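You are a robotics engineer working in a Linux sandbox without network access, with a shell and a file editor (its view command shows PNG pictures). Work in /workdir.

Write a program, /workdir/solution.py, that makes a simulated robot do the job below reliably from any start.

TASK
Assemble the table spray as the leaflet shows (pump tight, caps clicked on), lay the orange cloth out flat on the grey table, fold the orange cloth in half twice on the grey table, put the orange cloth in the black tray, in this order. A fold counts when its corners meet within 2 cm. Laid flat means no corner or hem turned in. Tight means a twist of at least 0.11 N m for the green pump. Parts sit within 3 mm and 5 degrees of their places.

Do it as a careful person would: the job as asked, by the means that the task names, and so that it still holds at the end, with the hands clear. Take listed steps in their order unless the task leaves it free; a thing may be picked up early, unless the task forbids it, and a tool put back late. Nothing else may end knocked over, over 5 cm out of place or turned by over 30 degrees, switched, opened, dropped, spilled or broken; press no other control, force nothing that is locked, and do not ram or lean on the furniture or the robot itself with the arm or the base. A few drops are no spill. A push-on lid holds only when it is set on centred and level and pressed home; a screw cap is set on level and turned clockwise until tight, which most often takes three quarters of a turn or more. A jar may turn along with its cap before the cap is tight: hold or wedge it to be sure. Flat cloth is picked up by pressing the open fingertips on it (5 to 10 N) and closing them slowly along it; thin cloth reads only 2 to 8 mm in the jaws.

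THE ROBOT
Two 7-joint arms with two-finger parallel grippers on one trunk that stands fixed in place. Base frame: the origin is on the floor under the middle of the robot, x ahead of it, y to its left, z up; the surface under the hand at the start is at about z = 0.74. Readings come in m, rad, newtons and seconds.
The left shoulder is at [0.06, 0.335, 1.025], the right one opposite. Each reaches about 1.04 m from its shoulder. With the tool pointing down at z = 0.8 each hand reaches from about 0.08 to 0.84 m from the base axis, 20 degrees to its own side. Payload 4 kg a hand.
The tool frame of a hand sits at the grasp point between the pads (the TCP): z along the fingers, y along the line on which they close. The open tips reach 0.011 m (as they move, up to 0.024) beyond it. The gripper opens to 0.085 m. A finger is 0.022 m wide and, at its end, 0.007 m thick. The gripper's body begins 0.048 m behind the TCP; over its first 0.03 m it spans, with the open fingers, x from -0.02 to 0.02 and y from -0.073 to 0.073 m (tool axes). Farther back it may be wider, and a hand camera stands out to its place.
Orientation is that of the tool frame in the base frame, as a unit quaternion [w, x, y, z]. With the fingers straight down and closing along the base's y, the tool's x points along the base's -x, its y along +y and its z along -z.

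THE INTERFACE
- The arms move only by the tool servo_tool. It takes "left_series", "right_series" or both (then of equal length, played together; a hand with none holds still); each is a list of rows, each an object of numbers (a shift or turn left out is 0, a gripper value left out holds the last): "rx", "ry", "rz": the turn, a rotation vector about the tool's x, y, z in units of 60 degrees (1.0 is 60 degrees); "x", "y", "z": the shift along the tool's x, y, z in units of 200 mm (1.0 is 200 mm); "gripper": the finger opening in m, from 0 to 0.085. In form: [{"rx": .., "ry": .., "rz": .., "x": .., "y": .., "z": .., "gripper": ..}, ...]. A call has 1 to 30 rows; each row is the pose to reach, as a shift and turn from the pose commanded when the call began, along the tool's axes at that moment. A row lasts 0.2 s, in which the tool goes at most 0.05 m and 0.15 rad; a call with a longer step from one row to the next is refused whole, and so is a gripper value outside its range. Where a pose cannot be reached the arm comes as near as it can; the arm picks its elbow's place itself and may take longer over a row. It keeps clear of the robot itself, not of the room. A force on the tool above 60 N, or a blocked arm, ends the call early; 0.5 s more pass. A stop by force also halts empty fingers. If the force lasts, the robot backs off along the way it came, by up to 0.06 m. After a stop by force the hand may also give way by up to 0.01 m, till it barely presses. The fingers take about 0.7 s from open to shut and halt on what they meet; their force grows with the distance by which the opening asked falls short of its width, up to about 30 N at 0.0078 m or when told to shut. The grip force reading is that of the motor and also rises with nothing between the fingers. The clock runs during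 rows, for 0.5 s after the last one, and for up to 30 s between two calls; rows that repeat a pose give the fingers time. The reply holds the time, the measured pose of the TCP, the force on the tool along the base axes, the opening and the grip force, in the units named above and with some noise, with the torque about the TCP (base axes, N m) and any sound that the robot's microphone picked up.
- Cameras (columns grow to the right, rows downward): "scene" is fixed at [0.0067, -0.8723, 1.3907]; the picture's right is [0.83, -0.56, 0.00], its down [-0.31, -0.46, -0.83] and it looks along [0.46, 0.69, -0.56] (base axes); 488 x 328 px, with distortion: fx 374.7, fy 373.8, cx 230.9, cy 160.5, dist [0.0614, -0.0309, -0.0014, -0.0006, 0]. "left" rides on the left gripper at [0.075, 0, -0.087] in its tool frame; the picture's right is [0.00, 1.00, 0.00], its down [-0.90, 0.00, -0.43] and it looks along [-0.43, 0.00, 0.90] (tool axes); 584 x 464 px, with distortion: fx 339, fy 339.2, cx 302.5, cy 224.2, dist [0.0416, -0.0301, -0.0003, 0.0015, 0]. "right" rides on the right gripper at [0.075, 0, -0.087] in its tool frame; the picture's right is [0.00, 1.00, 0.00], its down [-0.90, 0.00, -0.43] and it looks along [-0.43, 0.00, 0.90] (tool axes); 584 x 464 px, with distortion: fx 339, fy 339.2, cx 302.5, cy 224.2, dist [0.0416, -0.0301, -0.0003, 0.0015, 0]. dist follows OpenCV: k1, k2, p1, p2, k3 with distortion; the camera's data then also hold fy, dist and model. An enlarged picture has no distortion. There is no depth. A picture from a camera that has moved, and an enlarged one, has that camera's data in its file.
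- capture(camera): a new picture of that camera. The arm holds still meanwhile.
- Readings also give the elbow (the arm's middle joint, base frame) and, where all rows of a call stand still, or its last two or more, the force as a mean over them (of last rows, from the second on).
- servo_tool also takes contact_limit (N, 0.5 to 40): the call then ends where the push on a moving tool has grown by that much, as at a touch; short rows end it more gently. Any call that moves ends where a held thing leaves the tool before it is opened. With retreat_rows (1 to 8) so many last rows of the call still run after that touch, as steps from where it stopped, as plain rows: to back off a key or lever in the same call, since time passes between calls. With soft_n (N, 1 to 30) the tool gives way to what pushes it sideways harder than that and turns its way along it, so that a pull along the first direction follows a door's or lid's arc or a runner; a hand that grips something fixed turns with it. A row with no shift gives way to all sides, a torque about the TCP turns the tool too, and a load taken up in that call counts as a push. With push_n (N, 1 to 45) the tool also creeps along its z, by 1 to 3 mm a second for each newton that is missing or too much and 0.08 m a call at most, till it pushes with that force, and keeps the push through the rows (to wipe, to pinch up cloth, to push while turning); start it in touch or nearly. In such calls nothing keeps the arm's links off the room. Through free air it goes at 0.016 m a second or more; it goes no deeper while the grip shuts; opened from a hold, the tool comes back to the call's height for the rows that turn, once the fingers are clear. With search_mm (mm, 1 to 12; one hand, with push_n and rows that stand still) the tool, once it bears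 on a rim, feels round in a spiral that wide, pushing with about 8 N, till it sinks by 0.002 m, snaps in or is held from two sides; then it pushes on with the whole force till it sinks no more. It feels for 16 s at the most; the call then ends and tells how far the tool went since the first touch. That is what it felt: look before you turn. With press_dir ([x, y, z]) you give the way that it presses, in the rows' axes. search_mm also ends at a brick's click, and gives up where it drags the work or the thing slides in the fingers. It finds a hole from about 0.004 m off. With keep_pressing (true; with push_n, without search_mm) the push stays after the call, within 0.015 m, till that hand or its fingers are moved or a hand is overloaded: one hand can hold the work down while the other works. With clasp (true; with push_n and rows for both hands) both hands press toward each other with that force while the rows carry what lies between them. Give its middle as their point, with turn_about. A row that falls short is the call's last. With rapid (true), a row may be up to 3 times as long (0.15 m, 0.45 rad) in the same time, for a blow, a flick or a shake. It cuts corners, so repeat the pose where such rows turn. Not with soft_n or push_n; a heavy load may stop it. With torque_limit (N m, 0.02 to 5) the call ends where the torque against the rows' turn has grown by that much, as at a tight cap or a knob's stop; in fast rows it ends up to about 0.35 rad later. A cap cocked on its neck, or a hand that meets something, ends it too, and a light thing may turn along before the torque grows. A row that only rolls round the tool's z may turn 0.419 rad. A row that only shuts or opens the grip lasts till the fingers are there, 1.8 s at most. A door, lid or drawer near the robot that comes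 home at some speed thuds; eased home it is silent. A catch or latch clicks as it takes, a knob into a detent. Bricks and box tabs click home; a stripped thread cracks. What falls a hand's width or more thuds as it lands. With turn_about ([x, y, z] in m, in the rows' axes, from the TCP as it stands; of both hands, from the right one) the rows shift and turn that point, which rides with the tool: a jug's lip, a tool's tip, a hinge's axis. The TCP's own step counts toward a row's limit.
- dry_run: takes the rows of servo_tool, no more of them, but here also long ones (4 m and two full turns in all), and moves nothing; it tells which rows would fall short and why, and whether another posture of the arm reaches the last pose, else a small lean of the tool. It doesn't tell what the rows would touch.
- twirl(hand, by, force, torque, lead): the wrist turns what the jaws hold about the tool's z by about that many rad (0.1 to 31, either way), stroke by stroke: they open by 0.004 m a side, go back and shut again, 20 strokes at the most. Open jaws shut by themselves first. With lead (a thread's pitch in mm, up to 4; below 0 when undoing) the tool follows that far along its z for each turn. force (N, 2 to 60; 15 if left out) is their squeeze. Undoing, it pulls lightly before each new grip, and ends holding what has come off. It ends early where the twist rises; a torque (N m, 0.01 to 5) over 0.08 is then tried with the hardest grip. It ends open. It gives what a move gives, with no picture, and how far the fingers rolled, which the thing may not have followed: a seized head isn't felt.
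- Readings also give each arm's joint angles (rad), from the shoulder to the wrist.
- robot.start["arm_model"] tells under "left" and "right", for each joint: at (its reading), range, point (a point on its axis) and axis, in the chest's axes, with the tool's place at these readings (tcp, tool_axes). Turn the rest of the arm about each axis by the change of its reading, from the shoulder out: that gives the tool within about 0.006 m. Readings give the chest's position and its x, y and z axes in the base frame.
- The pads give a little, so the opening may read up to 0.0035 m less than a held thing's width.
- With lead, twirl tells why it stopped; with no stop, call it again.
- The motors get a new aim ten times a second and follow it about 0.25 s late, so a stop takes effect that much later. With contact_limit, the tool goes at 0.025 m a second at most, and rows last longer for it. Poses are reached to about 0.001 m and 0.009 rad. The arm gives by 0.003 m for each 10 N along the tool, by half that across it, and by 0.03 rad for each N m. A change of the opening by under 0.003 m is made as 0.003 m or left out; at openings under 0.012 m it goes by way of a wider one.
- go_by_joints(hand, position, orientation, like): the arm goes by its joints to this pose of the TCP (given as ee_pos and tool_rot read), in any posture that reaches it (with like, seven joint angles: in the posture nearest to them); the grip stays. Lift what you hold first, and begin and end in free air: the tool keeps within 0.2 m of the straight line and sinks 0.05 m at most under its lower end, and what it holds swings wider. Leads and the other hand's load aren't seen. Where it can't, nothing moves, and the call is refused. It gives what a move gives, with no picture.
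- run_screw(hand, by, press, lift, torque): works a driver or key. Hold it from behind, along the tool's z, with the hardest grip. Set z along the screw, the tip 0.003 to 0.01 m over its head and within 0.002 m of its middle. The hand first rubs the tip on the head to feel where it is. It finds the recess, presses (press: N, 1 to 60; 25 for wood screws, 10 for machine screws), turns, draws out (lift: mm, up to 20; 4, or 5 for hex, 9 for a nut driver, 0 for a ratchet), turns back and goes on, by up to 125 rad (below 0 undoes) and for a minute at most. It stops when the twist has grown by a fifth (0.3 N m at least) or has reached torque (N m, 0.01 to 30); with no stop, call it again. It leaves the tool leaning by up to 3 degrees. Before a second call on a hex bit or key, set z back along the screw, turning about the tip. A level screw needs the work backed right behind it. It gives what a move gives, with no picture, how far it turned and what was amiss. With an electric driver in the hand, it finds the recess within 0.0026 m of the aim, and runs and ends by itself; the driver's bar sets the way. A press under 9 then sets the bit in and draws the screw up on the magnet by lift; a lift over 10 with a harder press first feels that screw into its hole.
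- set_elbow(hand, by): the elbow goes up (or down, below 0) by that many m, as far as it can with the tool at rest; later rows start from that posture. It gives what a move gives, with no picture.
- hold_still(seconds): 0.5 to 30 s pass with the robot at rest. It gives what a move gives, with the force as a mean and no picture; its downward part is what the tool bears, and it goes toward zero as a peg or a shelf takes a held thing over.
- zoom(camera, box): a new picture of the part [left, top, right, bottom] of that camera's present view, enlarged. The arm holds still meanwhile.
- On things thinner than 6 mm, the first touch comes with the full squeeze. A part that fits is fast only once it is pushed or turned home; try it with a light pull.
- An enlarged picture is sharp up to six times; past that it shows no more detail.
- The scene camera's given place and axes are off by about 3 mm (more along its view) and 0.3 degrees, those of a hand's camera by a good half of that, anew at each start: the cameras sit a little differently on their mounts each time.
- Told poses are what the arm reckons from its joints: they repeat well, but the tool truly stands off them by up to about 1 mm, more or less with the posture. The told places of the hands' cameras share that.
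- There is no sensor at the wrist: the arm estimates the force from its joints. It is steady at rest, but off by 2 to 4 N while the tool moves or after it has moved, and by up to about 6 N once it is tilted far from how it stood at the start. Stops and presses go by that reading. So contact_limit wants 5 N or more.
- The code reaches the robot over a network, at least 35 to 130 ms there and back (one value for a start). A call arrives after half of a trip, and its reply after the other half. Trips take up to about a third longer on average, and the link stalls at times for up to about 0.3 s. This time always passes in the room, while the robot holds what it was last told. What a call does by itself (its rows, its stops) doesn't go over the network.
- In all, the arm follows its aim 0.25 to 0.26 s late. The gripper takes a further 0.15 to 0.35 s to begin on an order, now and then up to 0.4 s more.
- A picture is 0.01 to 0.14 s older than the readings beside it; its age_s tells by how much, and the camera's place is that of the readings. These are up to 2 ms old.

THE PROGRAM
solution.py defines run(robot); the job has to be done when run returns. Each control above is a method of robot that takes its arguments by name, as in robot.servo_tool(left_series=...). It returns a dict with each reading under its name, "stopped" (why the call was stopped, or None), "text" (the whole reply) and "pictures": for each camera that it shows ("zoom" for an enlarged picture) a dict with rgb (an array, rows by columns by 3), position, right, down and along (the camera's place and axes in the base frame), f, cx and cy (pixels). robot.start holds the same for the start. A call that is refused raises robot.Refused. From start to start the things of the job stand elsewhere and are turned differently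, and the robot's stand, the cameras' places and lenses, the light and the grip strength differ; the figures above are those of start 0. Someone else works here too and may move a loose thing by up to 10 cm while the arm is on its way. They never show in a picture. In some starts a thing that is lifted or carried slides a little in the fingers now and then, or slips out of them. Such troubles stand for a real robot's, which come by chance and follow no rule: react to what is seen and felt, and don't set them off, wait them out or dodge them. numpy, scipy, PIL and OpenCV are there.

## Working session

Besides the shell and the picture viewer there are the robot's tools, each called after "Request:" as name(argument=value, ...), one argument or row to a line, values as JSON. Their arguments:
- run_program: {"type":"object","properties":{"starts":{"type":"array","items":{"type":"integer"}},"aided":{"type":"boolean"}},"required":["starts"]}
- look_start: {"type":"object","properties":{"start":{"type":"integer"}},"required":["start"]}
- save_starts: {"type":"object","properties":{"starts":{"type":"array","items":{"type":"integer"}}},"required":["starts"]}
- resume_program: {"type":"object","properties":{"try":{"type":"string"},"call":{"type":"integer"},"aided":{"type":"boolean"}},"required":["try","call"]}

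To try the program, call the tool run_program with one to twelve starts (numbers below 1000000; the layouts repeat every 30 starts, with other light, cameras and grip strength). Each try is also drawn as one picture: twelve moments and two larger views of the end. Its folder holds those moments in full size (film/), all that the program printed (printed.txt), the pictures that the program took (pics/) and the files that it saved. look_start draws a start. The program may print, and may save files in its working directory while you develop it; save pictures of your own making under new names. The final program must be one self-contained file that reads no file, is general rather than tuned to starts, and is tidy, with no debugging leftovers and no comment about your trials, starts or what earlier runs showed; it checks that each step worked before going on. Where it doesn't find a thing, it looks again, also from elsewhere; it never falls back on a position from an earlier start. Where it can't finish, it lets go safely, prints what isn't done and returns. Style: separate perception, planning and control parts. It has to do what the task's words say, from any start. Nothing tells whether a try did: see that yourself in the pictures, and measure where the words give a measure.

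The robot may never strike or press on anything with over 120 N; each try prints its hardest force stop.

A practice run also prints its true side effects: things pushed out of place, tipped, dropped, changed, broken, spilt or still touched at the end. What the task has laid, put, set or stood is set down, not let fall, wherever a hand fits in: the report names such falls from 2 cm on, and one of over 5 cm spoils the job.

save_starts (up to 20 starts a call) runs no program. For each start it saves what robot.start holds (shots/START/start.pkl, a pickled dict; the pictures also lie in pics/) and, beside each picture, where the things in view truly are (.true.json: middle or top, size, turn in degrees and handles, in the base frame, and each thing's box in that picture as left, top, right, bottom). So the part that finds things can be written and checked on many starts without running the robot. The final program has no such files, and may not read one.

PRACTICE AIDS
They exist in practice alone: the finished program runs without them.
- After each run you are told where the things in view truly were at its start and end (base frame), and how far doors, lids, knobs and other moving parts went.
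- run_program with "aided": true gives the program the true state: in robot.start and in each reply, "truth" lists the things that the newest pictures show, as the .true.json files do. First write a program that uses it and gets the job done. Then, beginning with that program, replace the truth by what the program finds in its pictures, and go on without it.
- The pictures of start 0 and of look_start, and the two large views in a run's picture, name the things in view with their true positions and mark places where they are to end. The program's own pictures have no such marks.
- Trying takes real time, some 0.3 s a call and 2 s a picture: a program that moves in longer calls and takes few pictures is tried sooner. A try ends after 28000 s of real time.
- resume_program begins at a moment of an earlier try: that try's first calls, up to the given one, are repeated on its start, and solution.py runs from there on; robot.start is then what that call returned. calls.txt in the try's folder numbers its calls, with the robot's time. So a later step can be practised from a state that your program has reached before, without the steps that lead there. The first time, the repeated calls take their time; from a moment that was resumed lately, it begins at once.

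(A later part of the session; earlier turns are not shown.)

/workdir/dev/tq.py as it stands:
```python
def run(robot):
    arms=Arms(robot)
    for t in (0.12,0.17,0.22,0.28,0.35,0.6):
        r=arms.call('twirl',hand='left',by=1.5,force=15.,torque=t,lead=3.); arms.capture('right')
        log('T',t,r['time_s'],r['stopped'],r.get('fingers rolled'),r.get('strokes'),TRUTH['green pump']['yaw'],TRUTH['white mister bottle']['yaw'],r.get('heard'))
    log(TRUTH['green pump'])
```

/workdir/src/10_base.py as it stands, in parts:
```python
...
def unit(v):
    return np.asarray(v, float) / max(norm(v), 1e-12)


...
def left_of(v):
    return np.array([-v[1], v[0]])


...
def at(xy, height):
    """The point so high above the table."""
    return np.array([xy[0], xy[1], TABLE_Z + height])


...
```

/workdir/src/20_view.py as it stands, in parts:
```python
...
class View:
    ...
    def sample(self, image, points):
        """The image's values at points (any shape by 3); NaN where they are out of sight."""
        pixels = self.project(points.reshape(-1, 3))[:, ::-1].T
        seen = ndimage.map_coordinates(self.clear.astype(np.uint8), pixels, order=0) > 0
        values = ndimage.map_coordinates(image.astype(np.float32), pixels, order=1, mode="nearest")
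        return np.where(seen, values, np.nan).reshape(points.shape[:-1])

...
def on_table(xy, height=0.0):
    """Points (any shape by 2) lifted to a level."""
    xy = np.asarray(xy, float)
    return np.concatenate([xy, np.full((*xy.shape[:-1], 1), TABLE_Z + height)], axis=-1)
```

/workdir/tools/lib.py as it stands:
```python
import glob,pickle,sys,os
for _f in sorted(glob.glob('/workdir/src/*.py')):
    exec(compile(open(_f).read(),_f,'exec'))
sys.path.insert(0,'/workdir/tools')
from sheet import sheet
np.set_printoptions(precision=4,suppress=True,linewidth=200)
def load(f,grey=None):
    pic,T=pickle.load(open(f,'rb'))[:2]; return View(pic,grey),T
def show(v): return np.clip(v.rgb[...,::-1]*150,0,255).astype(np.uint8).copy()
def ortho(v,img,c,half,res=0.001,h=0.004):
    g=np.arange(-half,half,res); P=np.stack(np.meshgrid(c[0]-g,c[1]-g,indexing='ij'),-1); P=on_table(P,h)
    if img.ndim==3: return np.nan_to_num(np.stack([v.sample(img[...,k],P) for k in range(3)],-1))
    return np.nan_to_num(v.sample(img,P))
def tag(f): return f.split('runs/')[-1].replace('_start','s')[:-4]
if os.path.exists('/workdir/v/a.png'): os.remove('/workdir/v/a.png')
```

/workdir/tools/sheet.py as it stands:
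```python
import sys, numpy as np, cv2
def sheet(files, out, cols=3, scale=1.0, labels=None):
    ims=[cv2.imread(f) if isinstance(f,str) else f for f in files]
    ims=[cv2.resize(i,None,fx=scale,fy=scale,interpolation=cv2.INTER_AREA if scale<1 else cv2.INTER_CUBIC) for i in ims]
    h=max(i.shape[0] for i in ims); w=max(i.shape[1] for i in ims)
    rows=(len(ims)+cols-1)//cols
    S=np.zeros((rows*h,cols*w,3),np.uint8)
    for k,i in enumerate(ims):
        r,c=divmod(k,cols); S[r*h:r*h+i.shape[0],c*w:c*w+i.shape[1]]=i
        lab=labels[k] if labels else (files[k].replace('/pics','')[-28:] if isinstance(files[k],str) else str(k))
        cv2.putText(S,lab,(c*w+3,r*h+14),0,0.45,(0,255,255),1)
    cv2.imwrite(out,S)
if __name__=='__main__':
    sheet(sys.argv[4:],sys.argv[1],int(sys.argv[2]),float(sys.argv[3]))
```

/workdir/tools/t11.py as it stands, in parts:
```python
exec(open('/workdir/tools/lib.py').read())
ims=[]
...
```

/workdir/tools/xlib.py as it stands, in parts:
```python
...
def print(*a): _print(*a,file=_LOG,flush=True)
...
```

```bash
cd /workdir; grep -v "^  \[" runs/023_start60/log.txt | cut -c1-190; grep -E "r [0-9]|reach" runs/023_start60/log.txt | grep "^  \[" | cut -c1-250 | head
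```

```text
MAT Mat(end=np.float64(0.525), y=np.float64(-0.11999999999999983))
SEEN lay sides [200, 105, 284, 44] gaps [0, 0, 8, 21] area 0.0288 hem 0.66 0 True tc 2 | true [99, 69, 255, 234] 0.33
SPAN 236 215
MARK hang [[244, -5, 73], [149, -143, 133], [218, -236, 335], [191, 32, 321]] 0.13 1.118
MARK down [[274, 0, 1], [317, -143, 2], [533, -234, 20], [513, 33, 2]] 0.57 0.801
MARK free [[274, 0, 1], [315, -141, 1], [538, -230, 1], [566, 37, 13]] 0.7 0.786
SEEN lay sides [292, 191, 256, 266] gaps [0, 2, 1, 25] area 0.0604 hem 0.73 234 True tc 3 | true [147, 240, 268, 294] 0.7
SPAN 243 247
MARK hang [[204, -267, 319], [226, -251, 57], [241, 38, 71], [203, 24, 329]] 0.1 1.08
MARK down [[523, -267, 13], [266, -247, 1], [291, 49, 4], [519, 23, 23]] 0.87 0.777
MARK free [[559, -265, 10], [267, -247, 1], [290, 48, 4], [575, 21, 22]] 0.99 0.762
SEEN lay sides [285, 295, 294, 289] gaps [0, 0, 2, 1] area 0.0855 hem 0.93 0 True tc 3 | true [293, 296, 286, 286] 0.99
SPAN 272 274
MARK hang [[232, -266, 55], [203, -267, 306], [204, 27, 313], [210, 29, 49]] 0.1 1.065
MARK down [[267, -271, 1], [523, -265, 8], [522, 27, 12], [262, 26, 1]] 0.89 0.766
MARK free [[267, -271, 1], [560, -267, 12], [560, 28, 5], [262, 26, 1]] 1.0 0.752
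SEEN lay sides [294, 295, 294, 295] gaps [1, 1, 2, 1] area 0.0869 hem 1.00 0 True tc 4 | true [293, 295, 298, 297] 1.0
FOLDPLAN 20 [1. 0.] [array([ 0., -0.]), array([-0.,  0.])]
MARK pinched [[282, -271, 1], [546, -268, 13], [546, 29, 5], [277, 26, 1]] 0.92 0.761
MARK hang [[270, -267, 32], [280, -266, 37], [274, 28, 33], [265, 29, 31]] 0.09 0.917
MARK down [[327, -266, 1], [332, -267, 1], [336, 31, 1], [330, 32, 3]] 0.49 0.765
MARK free [[327, -266, 1], [332, -267, 1], [336, 31, 1], [329, 32, 2]] 0.51 0.756
SEEN f1 sides [148, 298, 148, 301] gaps [0, 1, 3, 0] area 0.0441 hem 0.67 0 True tc 2 | true [5, 298, 7, 298] 0.51
ERR1 7 Knack(opening=0.04, press=10.0, hanging=0.125, drag=0.08, lean=0.0, low=0.012, lead=0.003, release=0.03, inset=0.016, taut=0.002, speed=0.011)
FOLDPLAN 15 [-0. -1.] [array([-10.,   0.]), array([10., -0.])]
MARK pinched [[327, -237, 2], [332, -237, 1], [338, 2, 1], [330, -2, 2]] 0.41 0.772
MARK hang [[335, 0, 43], [341, -1, 38], [342, 1, 42], [332, 11, 55]] 0.08 0.93
MARK down [[335, -64, 3], [340, -54, 7], [341, -54, 9], [333, -59, 9]] 0.22 0.778
MARK free [[335, -64, 4], [340, -54, 7], [342, -54, 9], [333, -59, 9]] 0.27 0.764
SEEN f2 sides [148, 153, 148, 150] gaps [0, 7, 1, 2] area 0.0224 hem 0.52 0 True tc 3 | true [11, 2, 10, 5] 0.27
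ERR2 12 Knack(opening=0.07, press=18.0, hanging=0.125, drag=0.055, lean=0.0, low=0.012, lead=0.008, release=0.03, inset=0.016, taut=0.0, speed=0.011)
STOWPLAN 30 [-0. -1.] 152
MARK pinched [[334, -69, 3], [339, -59, 6], [340, -59, 9], [332, -65, 9]] 0.23 0.772
MARK hang [[339, -23, 55], [338, -18, 57], [333, -16, 69], [328, -7, 75]] 0.09 0.944
MARK down [[335, -44, 3], [335, -37, 8], [329, -46, 7], [327, -44, 10]] 0.24 0.775
MARK opened [[335, -41, 3], [335, -33, 8], [329, -43, 7], [327, -43, 9]] 0.26 0.767
MARK free [[335, -41, 3], [335, -33, 8], [329, -43, 7], [327, -43, 9]] 0.26 0.766
SEEN st sides [154, 151, 144, 150] gaps [7, 8, 4, 1] area 0.0219 hem 0.53 34 True tc 1 | true [8, 12, 2, 8] 0.26
ERRS 13 Knack(opening=0.045, press=10.0, hanging=0.11, drag=0.025, lean=0.0, low=0.008, lead=8.0, release=0.045, inset=0.006, taut=0.0, speed=0.008) [1.0] [4.0]
STOWPLAN 30 [-0. -1.] 150
MARK pinched [[334, -40, 3], [335, -33, 8], [328, -43, 7], [326, -44, 9]] 0.25 0.772
MARK hang [[329, -25, 50], [340, -16, 47], [330, -21, 71], [328, -8, 73]] 0.09 0.941
MARK down [[325, -47, 3], [337, -29, 9], [322, -47, 4], [327, -42, 9]] 0.24 0.778
MARK opened [[325, -47, 3], [337, -28, 9], [322, -47, 4], [327, -41, 9]] 0.26 0.775
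MARK free [[325, -47, 2], [337, -28, 9], [322, -47, 4], [327, -41, 9]] 0.26 0.773
SEEN st sides [150, 160, 145, 147] gaps [3, 14, 2, 3] area 0.0217 hem 0.53 89 True tc 3 | true [22, 24, 8, 6] 0.26
ERRS 24 Knack(opening=0.045, press=10.0, hanging=0.11, drag=0.025, lean=0.0, low=0.008, lead=0.0, release=0.045, inset=0.006, taut=0.0, speed=0.008) [1.0] [4.0]
STOWPLAN 6 [-0.1994 -0.9799] 153
MARK pinched [[326, -60, 3], [337, -42, 9], [323, -62, 5], [330, -60, 9]] 0.25 0.776
MARK hang [[308, -342, 57], [334, -329, 46], [313, -340, 71], [319, -334, 71]] 0.09 0.945
MARK down [[309, -362, 6], [334, -347, 15], [305, -363, 8], [310, -360, 11]] 0.24 0.781
MARK opened [[312, -347, 6], [337, -334, 14], [308, -347, 8], [313, -344, 12]] 0.26 0.773
MARK free [[312, -347, 6], [337, -334, 14], [308, -347, 8], [313, -344, 12]] 0.26 0.773
SEEN st sides [159, 160, 148, 156] gaps [8, 11, 3, 7] area 0.0227 hem 0.51 83 True tc 4 | true [28, 32, 6, 3] 0.26
ERRS 32 Knack(opening=0.045, press=10.0, hanging=0.11, drag=0.025, lean=0.0, low=0.008, lead=8.0, release=0.045, inset=0.006, taut=0.0, speed=0.008) [0.0] [4.0]
MARK pinched [[305, -348, 12], [324, -333, 13], [301, -351, 22], [305, -352, 29]] 0.25 0.774
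MARK hang [[129, -124, 157], [164, -88, 125], [170, -60, 368], [173, -62, 374]] 0.12 1.117
MARK down [[311, -145, 10], [315, -65, 2], [493, -60, 30], [496, -65, 33]] 0.27 0.791
MARK free [[304, -140, 3], [312, -61, 1], [498, -53, 29], [500, -56, 34]] 0.29 0.789
  [20] 33.4 servo  L [0.2335, -0.0208, 1.022] y131 l[-0. -0.] F[1.2, -0.2, -0.2] o0.0405 g0 R [0.3952, -0.1695, 1.02] y151 l[-0. -0.] F[-1.6, 1.1, -1.8] o0.0395 g0  {'left hand out of reach, approached as far as the arm can': 'row 13 (row 13: the arm
  [26] 58.9 servo {'contact_limit': 5} L [0.2846, 0.0078, 1.1048] y90 l[ 0. -0.] F[1.6, -2.7, 0.7] o0.0032 g5 R [0.2856, -0.2107, 1.1046] y90 l[-0. -0.] F[0.2, 4.0, -0.4] o0.0036 g11 r 7 (left hand): TOUCH 
  [41] 98.7 servo {'contact_limit': 5} L [0.2841, -0.0096, 1.1044] y270 l[-0.  0.] F[0.4, -2.7, 0.8] o0.0029 g42 R [0.285, -0.2606, 1.1043] y270 l[-0.  0.] F[0.0, 2.4, -3.1] o0.0068 g31 r 6 (right hand): TOUCH 
  [56] 138.6 servo {'contact_limit': 5} L [0.2852, 0.0179, 1.1042] y270 l[ 0. -0.] F[1.2, -2.7, -0.8] o0.0072 g32 R [0.2849, -0.2596, 1.1047] y90 l[-0. -0.] F[-0.9, 3.8, -1.3] o0.0072 g38 r 6 (left hand): TOUCH 
  [82] 222.6 servo  L [0.4636, -0.1164, 0.7683] y180 l[-10.  -0.] F[0.5, 1.6, 1.4] o0.0068 g11 R [0.3436, -0.115, 0.7697] y360 l[10. -0.] F[-0.7, 1.1, 1.7] o0.0061 g26 r 3 (left hand): the arm was blocked (arm near the other arm); the commanded pose 
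```

```bash
cd /workdir && grep -E "^  \[(7[7-9]|8[0-6]|2[0-3])\]" runs/023_start60/log.txt | cut -c1-420; grep -n "8[0-3]" runs/023_start60/calls.txt | head -8 | cut -c1-200; ls runs/023_start60/film
```

```text
  [20] 33.4 servo  L [0.2335, -0.0208, 1.022] y131 l[-0. -0.] F[1.2, -0.2, -0.2] o0.0405 g0 R [0.3952, -0.1695, 1.02] y151 l[-0. -0.] F[-1.6, 1.1, -1.8] o0.0395 g0  {'left hand out of reach, approached as far as the arm can': 'row 13 (row 13: the arm would meet the other arm; short by 0.03 m and 0.052 rad)'}
  [21] 38.1 servo  L [0.2305, -0.0523, 0.7729] y128 l[ 0. -0.] F[0.4, 0.6, 1.7] o0.0405 g0 R [0.395, -0.1672, 0.773] y151 l[-0. -0.] F[0.2, 1.7, 0.2] o0.0395 g0  
  [22] 40.1 servo {'push_n': 7} L [0.2302, -0.0521, 0.7649] y128 l[ 0. -0.] F[0.7, -0.7, 2.6] o0.0405 g0 R [0.3956, -0.1669, 0.7623] y151 l[ 0. -0.] F[-3.2, 0.0, 6.8] o0.0401 g1  
  [23] 52.0 servo {'push_n': 7} L [0.2311, -0.0526, 0.7657] y129 l[0. 0.] F[2.6, 0.8, 7.1] o0.0036 g6 R [0.3949, -0.1679, 0.764] y152 l[0. 0.] F[-1.2, -0.7, 6.3] o0.0036 g12  
  [78] 209.2 servo  L [0.4662, -0.1162, 0.8076] y180 l[-10.   0.] F[0.9, 0.2, -0.2] o0.0695 g0 R [0.343, -0.1153, 0.8065] y360 l[10. -0.] F[-1.2, 1.0, -0.9] o0.0699 g0  
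  [79] 210.7 servo  L [0.463, -0.1153, 0.7659] y180 l[-10.   0.] F[0.8, -0.1, 1.4] o0.0695 g0 R [0.3423, -0.115, 0.7663] y360 l[10. -0.] F[0.3, 2.0, -0.6] o0.0699 g0  
  [80] 212.7 servo {'push_n': 18.0} L [0.463, -0.1164, 0.7591] y180 l[-10.   0.] F[0.1, 2.2, 18.2] o0.0712 g6 R [0.3438, -0.1146, 0.7594] y359 l[10. -0.] F[-4.0, -0.4, 17.3] o0.072 g8  
  [81] 221.4 servo {'push_n': 18.0} L [0.4647, -0.1166, 0.7673] y180 l[-9. -0.] F[0.8, 4.3, 18.1] o0.0068 g13 R [0.3447, -0.1141, 0.7681] y360 l[10. -0.] F[0.8, 0.7, 18.9] o0.0065 g28  {'the right forearm leant on something, up to 8 N': ''}
  [82] 222.6 servo  L [0.4636, -0.1164, 0.7683] y180 l[-10.  -0.] F[0.5, 1.6, 1.4] o0.0068 g11 R [0.3436, -0.115, 0.7697] y360 l[10. -0.] F[-0.7, 1.1, 1.7] o0.0061 g26 r 3 (left hand): the arm was blocked (arm near the other arm); the commanded pose is now the measured one {'stops so far': 1}
  [83] 227.6 servo  L [0.469, 0.0051, 0.9287] y180 l[-10.  -0.] F[-2.5, -0.9, 0.4] o0.0068 g11 R [0.3463, 0.0046, 0.9292] y360 l[10. -0.] F[4.2, 0.9, -0.6] o0.0061 g26  {'stops so far': 1}
  [84] 232.9 servo  L [0.4694, -0.1744, 0.776] y180 l[-10.  -0.] F[-3.6, 0.6, 2.4] o0.0068 g12 R [0.3468, -0.1731, 0.7765] y360 l[10.  0.] F[2.9, 2.6, -0.1] o0.0061 g27  {'stops so far': 1}
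  [85] 234.2 servo  L [0.4703, -0.1747, 0.7759] y180 l[-10.  -0.] F[-1.0, 0.0, 1.6] o0.0296 g0 R [0.3447, -0.1741, 0.7756] y360 l[10.  0.] F[0.2, 1.7, -2.1] o0.03 g0  {'stops so far': 1}
  [86] 236.3 servo  L [0.4761, -0.1749, 0.8707] y180 l[-10.  -0.] F[1.2, -0.8, 0.3] o0.0296 g0 R [0.3392, -0.1739, 0.8701] y360 l[10.  0.] F[0.3, 1.0, -0.3] o0.03 g0  {'stops so far': 1}
70:70 182.2 s servo_tool
80:80 212.7 s servo_tool
81:81 221.4 s servo_tool
82:82 222.6 s servo_tool
83:83 227.6 s servo_tool
103:103 280.0 s servo_tool
104:104 280.0 s capture
105:105 280.1 s zoom
00_0s.png
01_33s.png
02_59s.png
03_85s.png
04_107s.png
05_132s.png
06_160s.png
07_199s.png
08_236s.png
09_284s.png
10_334s.png
11_377s.png
```

```bash
cd /workdir && cat > tools/t13.py <<'E'
exec(open('/workdir/tools/lib.py').read())
import json
ims=[]
for d in sys.argv[2:]:
    for l in open(d+'/data.jsonl'):
        r=json.loads(l)
        if r['tag'] in sys.argv[1].split(','):
            v,T=load(glob.glob(f"{d}/{r['n']:03d}_*.pkl")[0]); v=load(glob.glob(f"{d}/{r['n']:03d}_*.pkl")[0],pickle.load(open(glob.glob(f"{d}/{r['n']:03d}_*.pkl")[0],'rb'))[2])[0]
            C=np.array(r['C']); c=np.mean(r['quad'],0); half=0.11 if r['area']<0.03 else 0.19
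            im=ortho(v,np.clip(v.rgb[...,::-1]*150,0,255),c,half,half/190,0.008).astype(np.uint8).copy()
            for k,p in enumerate(C):
                q=((c-p[:2])+half)/(half/190); cv2.circle(im,(int(q[1]),int(q[0])),2,[(255,0,0),(0,160,0),(0,0,0),(255,255,255)][k],-1)
            cv2.putText(im,f"{d[-7:]} {r['n']} {r['stage']}",(3,14),0,0.45,(0,255,255),1); ims.append(im[:380,:380])
sheet(ims,'/workdir/v/a.png',4,1.0,['']*len(ims))
E
python3 tools/t13.py seenf2,seenst runs/023_start60
```

```text
(no output)
```

View /workdir/v/a.png

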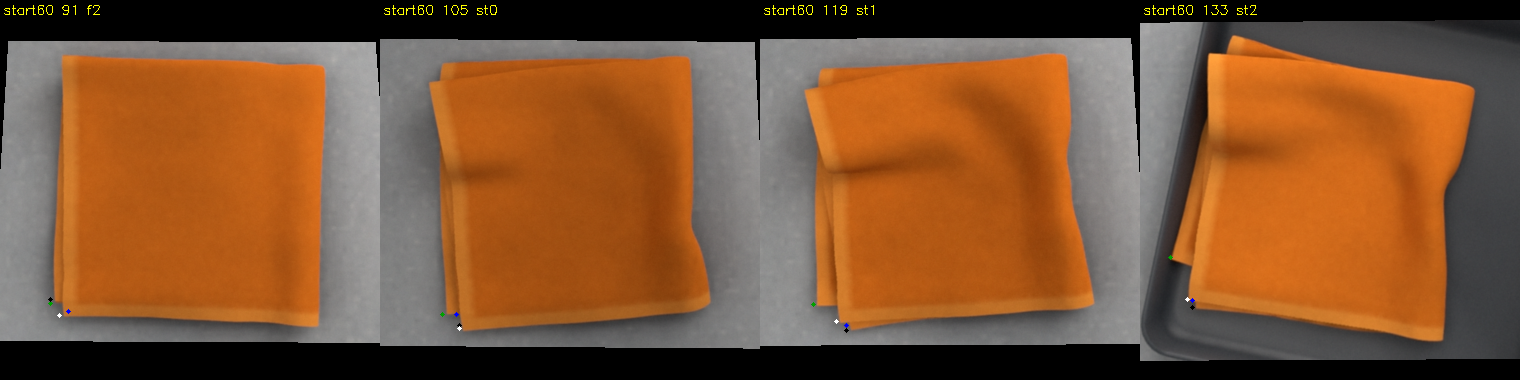

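```bash
cd /workdir && python3 tools/sheet.py v/a.png 2 1.0 runs/023_start60/film/08_236s.png runs/023_start60/film/01_33s.png; python3 -c "
import pickle,json
s=pickle.load(open('shots/0/start.pkl','rb'));print(json.dumps(s['arm_model']['left']))"; cat runs/023_start60/printed.txt | head
```

```text
{"at": [-0.01833, 0.33266, -0.65572, 1.49784, 0.20473, 1.37951, 2.49146], "range": [[-3.05433, 3.05433], [-2.19911, 2.19911], [-3.05433, 3.05433], [0.03491, 2.53073], [-3.05433, 3.05433], [-2.04204, 2.04204], [-3.05433, 3.05433]], "point": [[0.06, 0.33, -0.1284], [0.0599, 0.3354, 0.0], [0.1285, 0.343, 0.1988], [0.1936, 0.3391, 0.399], [0.353, 0.2102, 0.3608], [0.4357, 0.1472, 0.3407], [0.4358, 0.147, 0.1733]], "axis": [[0.0, 0.0, -1.0], [-0.0182, 0.9998, 0.0], [0.3265, 0.006, 0.9452], [0.5617, 0.803, -0.1991], [0.7819, -0.5939, -0.1892], [0.6049, 0.7963, 0.0005], [0.001, -0.0001, -1.0]], "slides": [false, false, false, false, false, false, false], "tcp": [0.4359, 0.147, 0.0312], "tool_axes": [[-1.0, -0.0004, -0.001], [-0.0004, 1.0, -0.0001], [0.001, -0.0001, -1.0]]}
```

View /workdir/v/a.png

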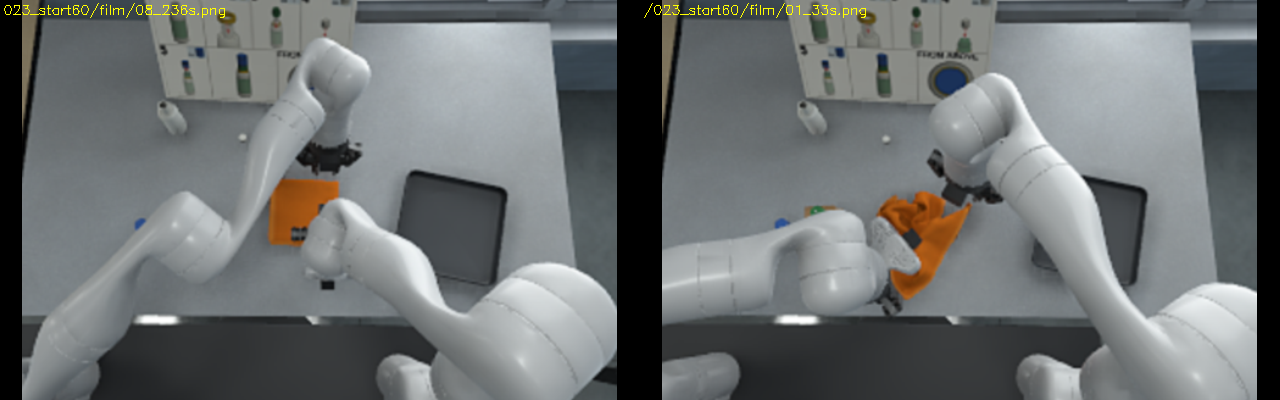

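```bash
cd /workdir && grep -E "HOOK|TWIRL" runs/020_start37/log.txt | cut -c1-220; ls runs/020_start37/pics | grep right | grep png | tr '\n' ' '
```

```text
HOOK above yellow ring rel [0, 2] z [0.875, 0.884] tilt 0 yaw 25.0 | bottle [0.45, 0.276, 0.803] 0 16.0 short 32.1
HOOK bears yellow ring rel [0, 1] z [0.866, 0.875] tilt 0 yaw 25.0 | bottle [0.45, 0.276, 0.803] 0 16.0 short 22.8
HOOK felt yellow ring rel [0, 1] z [0.843, 0.852] tilt 0 yaw 25.0 | bottle [0.45, 0.276, 0.803] 0 16.0 short 0.0
HOOK left yellow ring rel [0, 1] z [0.843, 0.852] tilt 0 yaw 25.0 | bottle [0.45, 0.276, 0.804] 0 16.0 short 60.6
HOOK above green pump rel [-1, 1] z [0.875, 0.993] tilt 1 yaw -135.0 | bottle [0.45, 0.276, 0.804] 0 16.0 short 105.0
HOOK bears green pump rel [0, 0] z [0.776, 0.895] tilt 0 yaw -135.0 | bottle [0.449, 0.277, 0.804] 0 16.0 short 6.7
TWIRL _tool_rot: [-0.084, 0.791, 0.11, 0.596]
HOOK twirled green pump rel [0, 0] z [0.77, 0.888] tilt 0 yaw -132.0 | bottle [0.449, 0.277, 0.804] 0 16.0 short 2.0
HOOK left green pump rel [0, 0] z [0.77, 0.888] tilt 0 yaw -132.0 | bottle [0.449, 0.277, 0.804] 0 16.0 short 62.2
HOOK above spray button rel [-1, 1] z [0.895, 0.913] tilt 1 yaw 44.0 | bottle [0.449, 0.277, 0.804] 0 16.0 short 15.0
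HOOK bears spray button rel [0, 1] z [0.882, 0.899] tilt 0 yaw 44.0 | bottle [0.449, 0.277, 0.803] 0 16.0 short 1.2
HOOK felt spray button rel [1, 0] z [0.881, 0.898] tilt 1 yaw 44.0 | bottle [0.45, 0.277, 0.804] 1 16.0 short 0.3
HOOK left spray button rel [1, 0] z [0.881, 0.898] tilt 0 yaw 44.0 | bottle [0.45, 0.277, 0.804] 0 16.0 short 60.2
HOOK above blue cover rel [0, 1] z [0.907, 0.94] tilt 0 yaw 153.0 | bottle [0.45, 0.277, 0.804] 0 16.0 short 34.2
HOOK bears blue cover rel [1, 0] z [0.879, 0.912] tilt 0 yaw 153.0 | bottle [0.45, 0.277, 0.804] 0 16.0 short 6.5
HOOK felt blue cover rel [1, -1] z [0.872, 0.906] tilt 0 yaw 153.0 | bottle [0.451, 0.277, 0.804] 1 16.0 short 0.1
HOOK left blue cover rel [1, 0] z [0.873, 0.906] tilt 0 yaw 152.0 | bottle [0.45, 0.277, 0.804] 0 16.0 short 57.2
000_right.png 005_right.png 009_right.png 013_right.png 016_right.png 019_right.png 065_right.png 084_right.png 107_right.png 110_right.png 137_right.png 161_right.png 
```

```bash
cd /workdir && ls runs/020_start37/*cap.pkl | tr '\n' ' '; cat > tools/t14.py <<'E'
exec(open('/workdir/tools/lib.py').read())
ims=[]
for f in sys.argv[1:]:
    v,T=load(f); b=np.array(T['white mister bottle']['centre'][:2]); to=unit(v.origin[:2]-b); print(f,v.origin-at(b,0),v.grey)
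    z=np.arange(0.175,0.085,-0.00025); s=np.arange(-0.03,0.03,0.00025)
    P=on_table(b+to*0.0+s[None,:,None]*left_of(to)+0*z[:,None,None]); P[...,2]+=z[:,None]
    im=np.nan_to_num(np.stack([v.sample(np.clip(v.rgb[...,k]*150,0,255),P) for k in (2,1,0)],-1)).astype(np.uint8).copy()
    for h in (0.103,0.112,0.128,0.132,0.141,0.148,0.158,0.165): cv2.putText(im,'-%d'%(h*1000),(0,int((0.175-h)/0.00025)+3),0,0.35,(0,0,255),1)
    ims.append(im)
ims.append(cv2.resize(show(v),(453,360)))
cv2.imwrite('/workdir/v/a.png',np.hstack(ims))
E
for n in $(grep -B1 -E "HOOK left" runs/020_start37/log.txt | grep -oE "^  \[[0-9]+" | tr -d ' ['); do echo runs/020_start37/$(printf %03d $((n+1)))_cap.pkl; done | xargs python3 tools/t14.py
```

```text
runs/020_start37/003_cap.pkl runs/020_start37/004_cap.pkl runs/020_start37/006_cap.pkl runs/020_start37/007_cap.pkl runs/020_start37/009_cap.pkl runs/020_start37/010_cap.pkl runs/020_start37/012_cap.pkl runs/020_start37/013_cap.pkl runs/020_start37/015_cap.pkl runs/020_start37/016_cap.pkl runs/020_start37/019_cap.pkl runs/020_start37/022_cap.pkl runs/020_start37/025_cap.pkl runs/020_start37/034_cap.pkl runs/020_start37/037_cap.pkl runs/020_start37/040_cap.pkl runs/020_start37/048_cap.pkl runs/020_start37/052_cap.pkl runs/020_start37/056_cap.pkl runs/020_start37/062_cap.pkl runs/020_start37/067_cap.pkl runs/020_start37/069_cap.pkl runs/020_start37/071_cap.pkl runs/020_start37/074_cap.pkl runs/020_start37/079_cap.pkl runs/020_start37/083_cap.pkl runs/020_start37/086_cap.pkl runs/020_start37/089_cap.pkl runs/020_start37/092_cap.pkl runs/020_start37/095_cap.pkl runs/020_start37/103_cap.pkl runs/020_start37/108_cap.pkl runs/020_start37/113_cap.pkl runs/020_start37/115_cap.pkl runs/020_start37/118_cap.pkl runs/020_start37/124_cap.pkl runs/020_start37/130_cap.pkl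 runs/020_start37/135_cap.pkl runs/020_start37/141_cap.pkl runs/020_start37/145_cap.pkl runs/020_start37/157_cap.pkl runs/020_start37/067_cap.pkl [-0.074  -0.0204  0.1532] [124.28 121.24 124.28]
runs/020_start37/089_cap.pkl [-0.0737 -0.0203  0.1529] [124.84 122.36 125.24]
runs/020_start37/113_cap.pkl [-0.0733 -0.0208  0.1533] [123.76 120.8  123.6 ]
runs/020_start37/135_cap.pkl [-0.0734 -0.0208  0.1533] [125.32 122.48 125.52]
```

View /workdir/v/a.png

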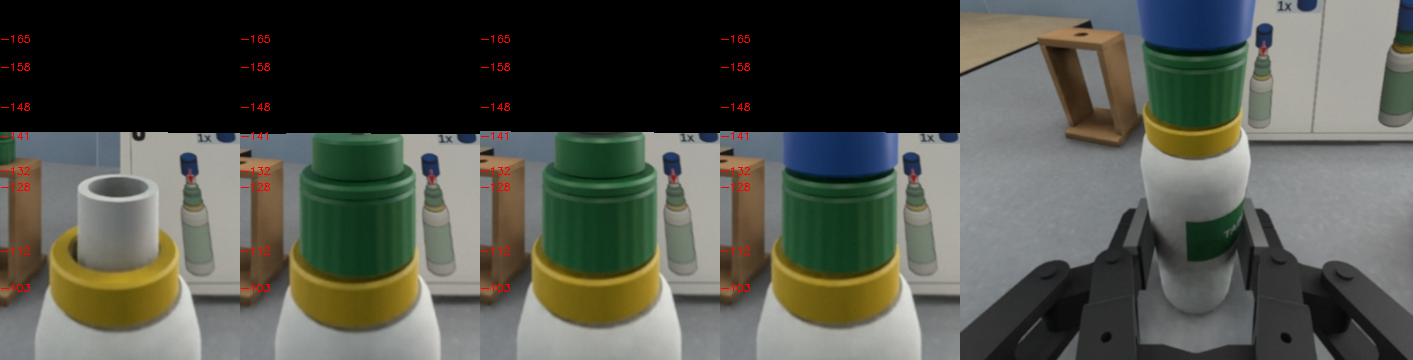

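```bash
cd /workdir && grep -hE "heard|twirl|search_mm" runs/02[0-2]_start37/log.txt | cut -c1-400; cat src/24_room.py | head -30
```

```text
  [64] 110.5 servo {'push_n': 5, 'search_mm': 3, 'press_dir': [0.0014590987013220961, -0.004229184575985718, 0.9999899924643255]} L [0.4501, 0.2772, 0.8685] y165 l[0. 0.] F[-0.6, 1.2, 0.0] o0.0314 g28 r 3 (left hand): it sank and bears again, or is held from two sides; the commanded pose is now the measured one {'the left tool went since the first touch': [-0.001, -0.0007, -0.0227]}
  [85] 198.0 twirl {'hand': 'left', 'by': 20.0, 'force': 15.0, 'torque': 0.17, 'lead': 3.0} L [0.4492, 0.2773, 0.8805] y34 l[0. 0.] F[-0.2, 0.2, -0.3] o0.0425 g0 the twist at the wrist rose to the torque asked for {'fingers rolled': 12.252, 'strokes': 6}
HOOK twirled green pump rel [0, 0] z [0.77, 0.888] tilt 0 yaw -132.0 | bottle [0.449, 0.277, 0.804] 0 16.0 short 2.0
  [110] 238.3 servo {'push_n': 20, 'search_mm': 3, 'press_dir': [-0.0022389924533959714, -0.0017272227497626077, 0.9999960017991902]} L [0.4526, 0.2771, 0.9103] y165 l[-1. -0.] F[-0.8, 0.3, 0.3] o0.0155 g29 r 3 (left hand): it sank and bears again, or is held from two sides; the commanded pose is now the measured one {'the left tool went since the first touch': [0.0027, -0.0007, -0.0009], 'heard':
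  [132] 281.7 servo {'push_n': 20, 'search_mm': 3, 'press_dir': [0.001982979591918407, -0.00026413048045734677, 0.9999979990115118]} L [0.4525, 0.2763, 0.9051] y164 l[-0.  0.] F[-0.6, 1.9, 7.0] o0.0285 g29  {'the left tool went since the first touch': [0.001, -0.0018, 0.0001]}
  [133] 283.4 servo  L [0.4521, 0.2768, 0.9053] y164 l[-0.  0.] F[0.0, 1.2, -1.6] o0.0407 g0  {'heard': 'snap'}
  [1] 209.8 twirl {'hand': 'left', 'by': 1.5, 'force': 15.0, 'torque': 0.12, 'lead': 3.0} L [0.4493, 0.2773, 0.8808] y33 l[0. 0.] F[-0.3, 0.8, 0.4] o0.0425 g0 the twist at the wrist rose to the torque asked for {'fingers rolled': 0.035, 'strokes': 2}
  [3] 221.5 twirl {'hand': 'left', 'by': 1.5, 'force': 15.0, 'torque': 0.17, 'lead': 3.0} L [0.4497, 0.2768, 0.8813] y29 l[0. 0.] F[-2.0, 1.3, -0.4] o0.0425 g0 the twist at the wrist rose to the torque asked for {'fingers rolled': 0.035, 'strokes': 2}
  [5] 233.4 twirl {'hand': 'left', 'by': 1.5, 'force': 15.0, 'torque': 0.22, 'lead': 3.0} L [0.4496, 0.2762, 0.8817] y27 l[0. 0.] F[-0.4, -0.5, -0.8] o0.0429 g0 the twist at the wrist rose to the torque asked for {'fingers rolled': 0.035, 'strokes': 2}
  [7] 245.2 twirl {'hand': 'left', 'by': 1.5, 'force': 15.0, 'torque': 0.28, 'lead': 3.0} L [0.4495, 0.2767, 0.8822] y19 l[0. 1.] F[0.2, 0.0, 0.4] o0.0429 g0 the twist at the wrist rose to the torque asked for {'fingers rolled': 0.035, 'strokes': 2}
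  [9] 258.1 twirl {'hand': 'left', 'by': 1.5, 'force': 15.0, 'torque': 0.35, 'lead': 3.0} L [0.4492, 0.2771, 0.8822] y-2 l[0. 0.] F[-0.9, 1.2, -0.7] o0.0437 g0 the twist at the wrist rose to the torque asked for {'fingers rolled': 0.297, 'strokes': 2}
  [11] 274.7 twirl {'hand': 'left', 'by': 1.5, 'force': 15.0, 'torque': 0.6, 'lead': 3.0} L [0.4483, 0.2769, 0.8829] y-28 l[0. 1.] F[0.1, 1.1, -0.2] o0.0437 g0  {'fingers rolled': 1.501, 'strokes': 2}
# ======================================================================================
# Perception: the table's edge, the tray and the leaflet
# ======================================================================================

TRAY_HALF, TRAY_HEIGHT, TRAY_FLOOR = 0.11, 0.03, 0.004
LEAFLET_HALF, LEAFLET_HEIGHT = (0.0965, 0.21), 0.265
CLEAR_TRAY = 0.5                                  # the least score that shows the tray


def grid(low, high, step):
    return np.stack(np.meshgrid(*(np.arange(a, b, step) for a, b in zip(low, high)), indexing="ij"), axis=-1)


def mean_seen(values, axis=0):
    """The mean of what is not NaN; zero where all is."""
    return np.nansum(values, axis=axis) / np.maximum(np.isfinite(values).sum(axis=axis), 1)


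def find_edge(views, inward, start, end):
    """Where the table begins on the way from start to end along inward: the last long step from dark up to grey."""
    runs = grid((start, -0.75), (end, 0.75), 0.002)[:, ::3]
    places, steps = on_table(runs[..., :1] * inward + runs[..., 1:] * left_of(inward)), []
    for view in views:
        light = view.sample(view.rgb.max(axis=2), places)
        steps.append(np.clip(np.log((light[4:] + 0.03) / (light[:-4] + 0.03)), -0.3, 0.3) * (light[4:] > 0.45))
    steps = np.concatenate(steps, axis=1)
    strength = mean_seen(steps, axis=1) * (np.isfinite(steps).sum(axis=1) > 50)
    return float(runs[np.flatnonzero(strength > 0.7 * strength.max())[-1], 0, 0]) if strength.max() > 0.12 else None
```

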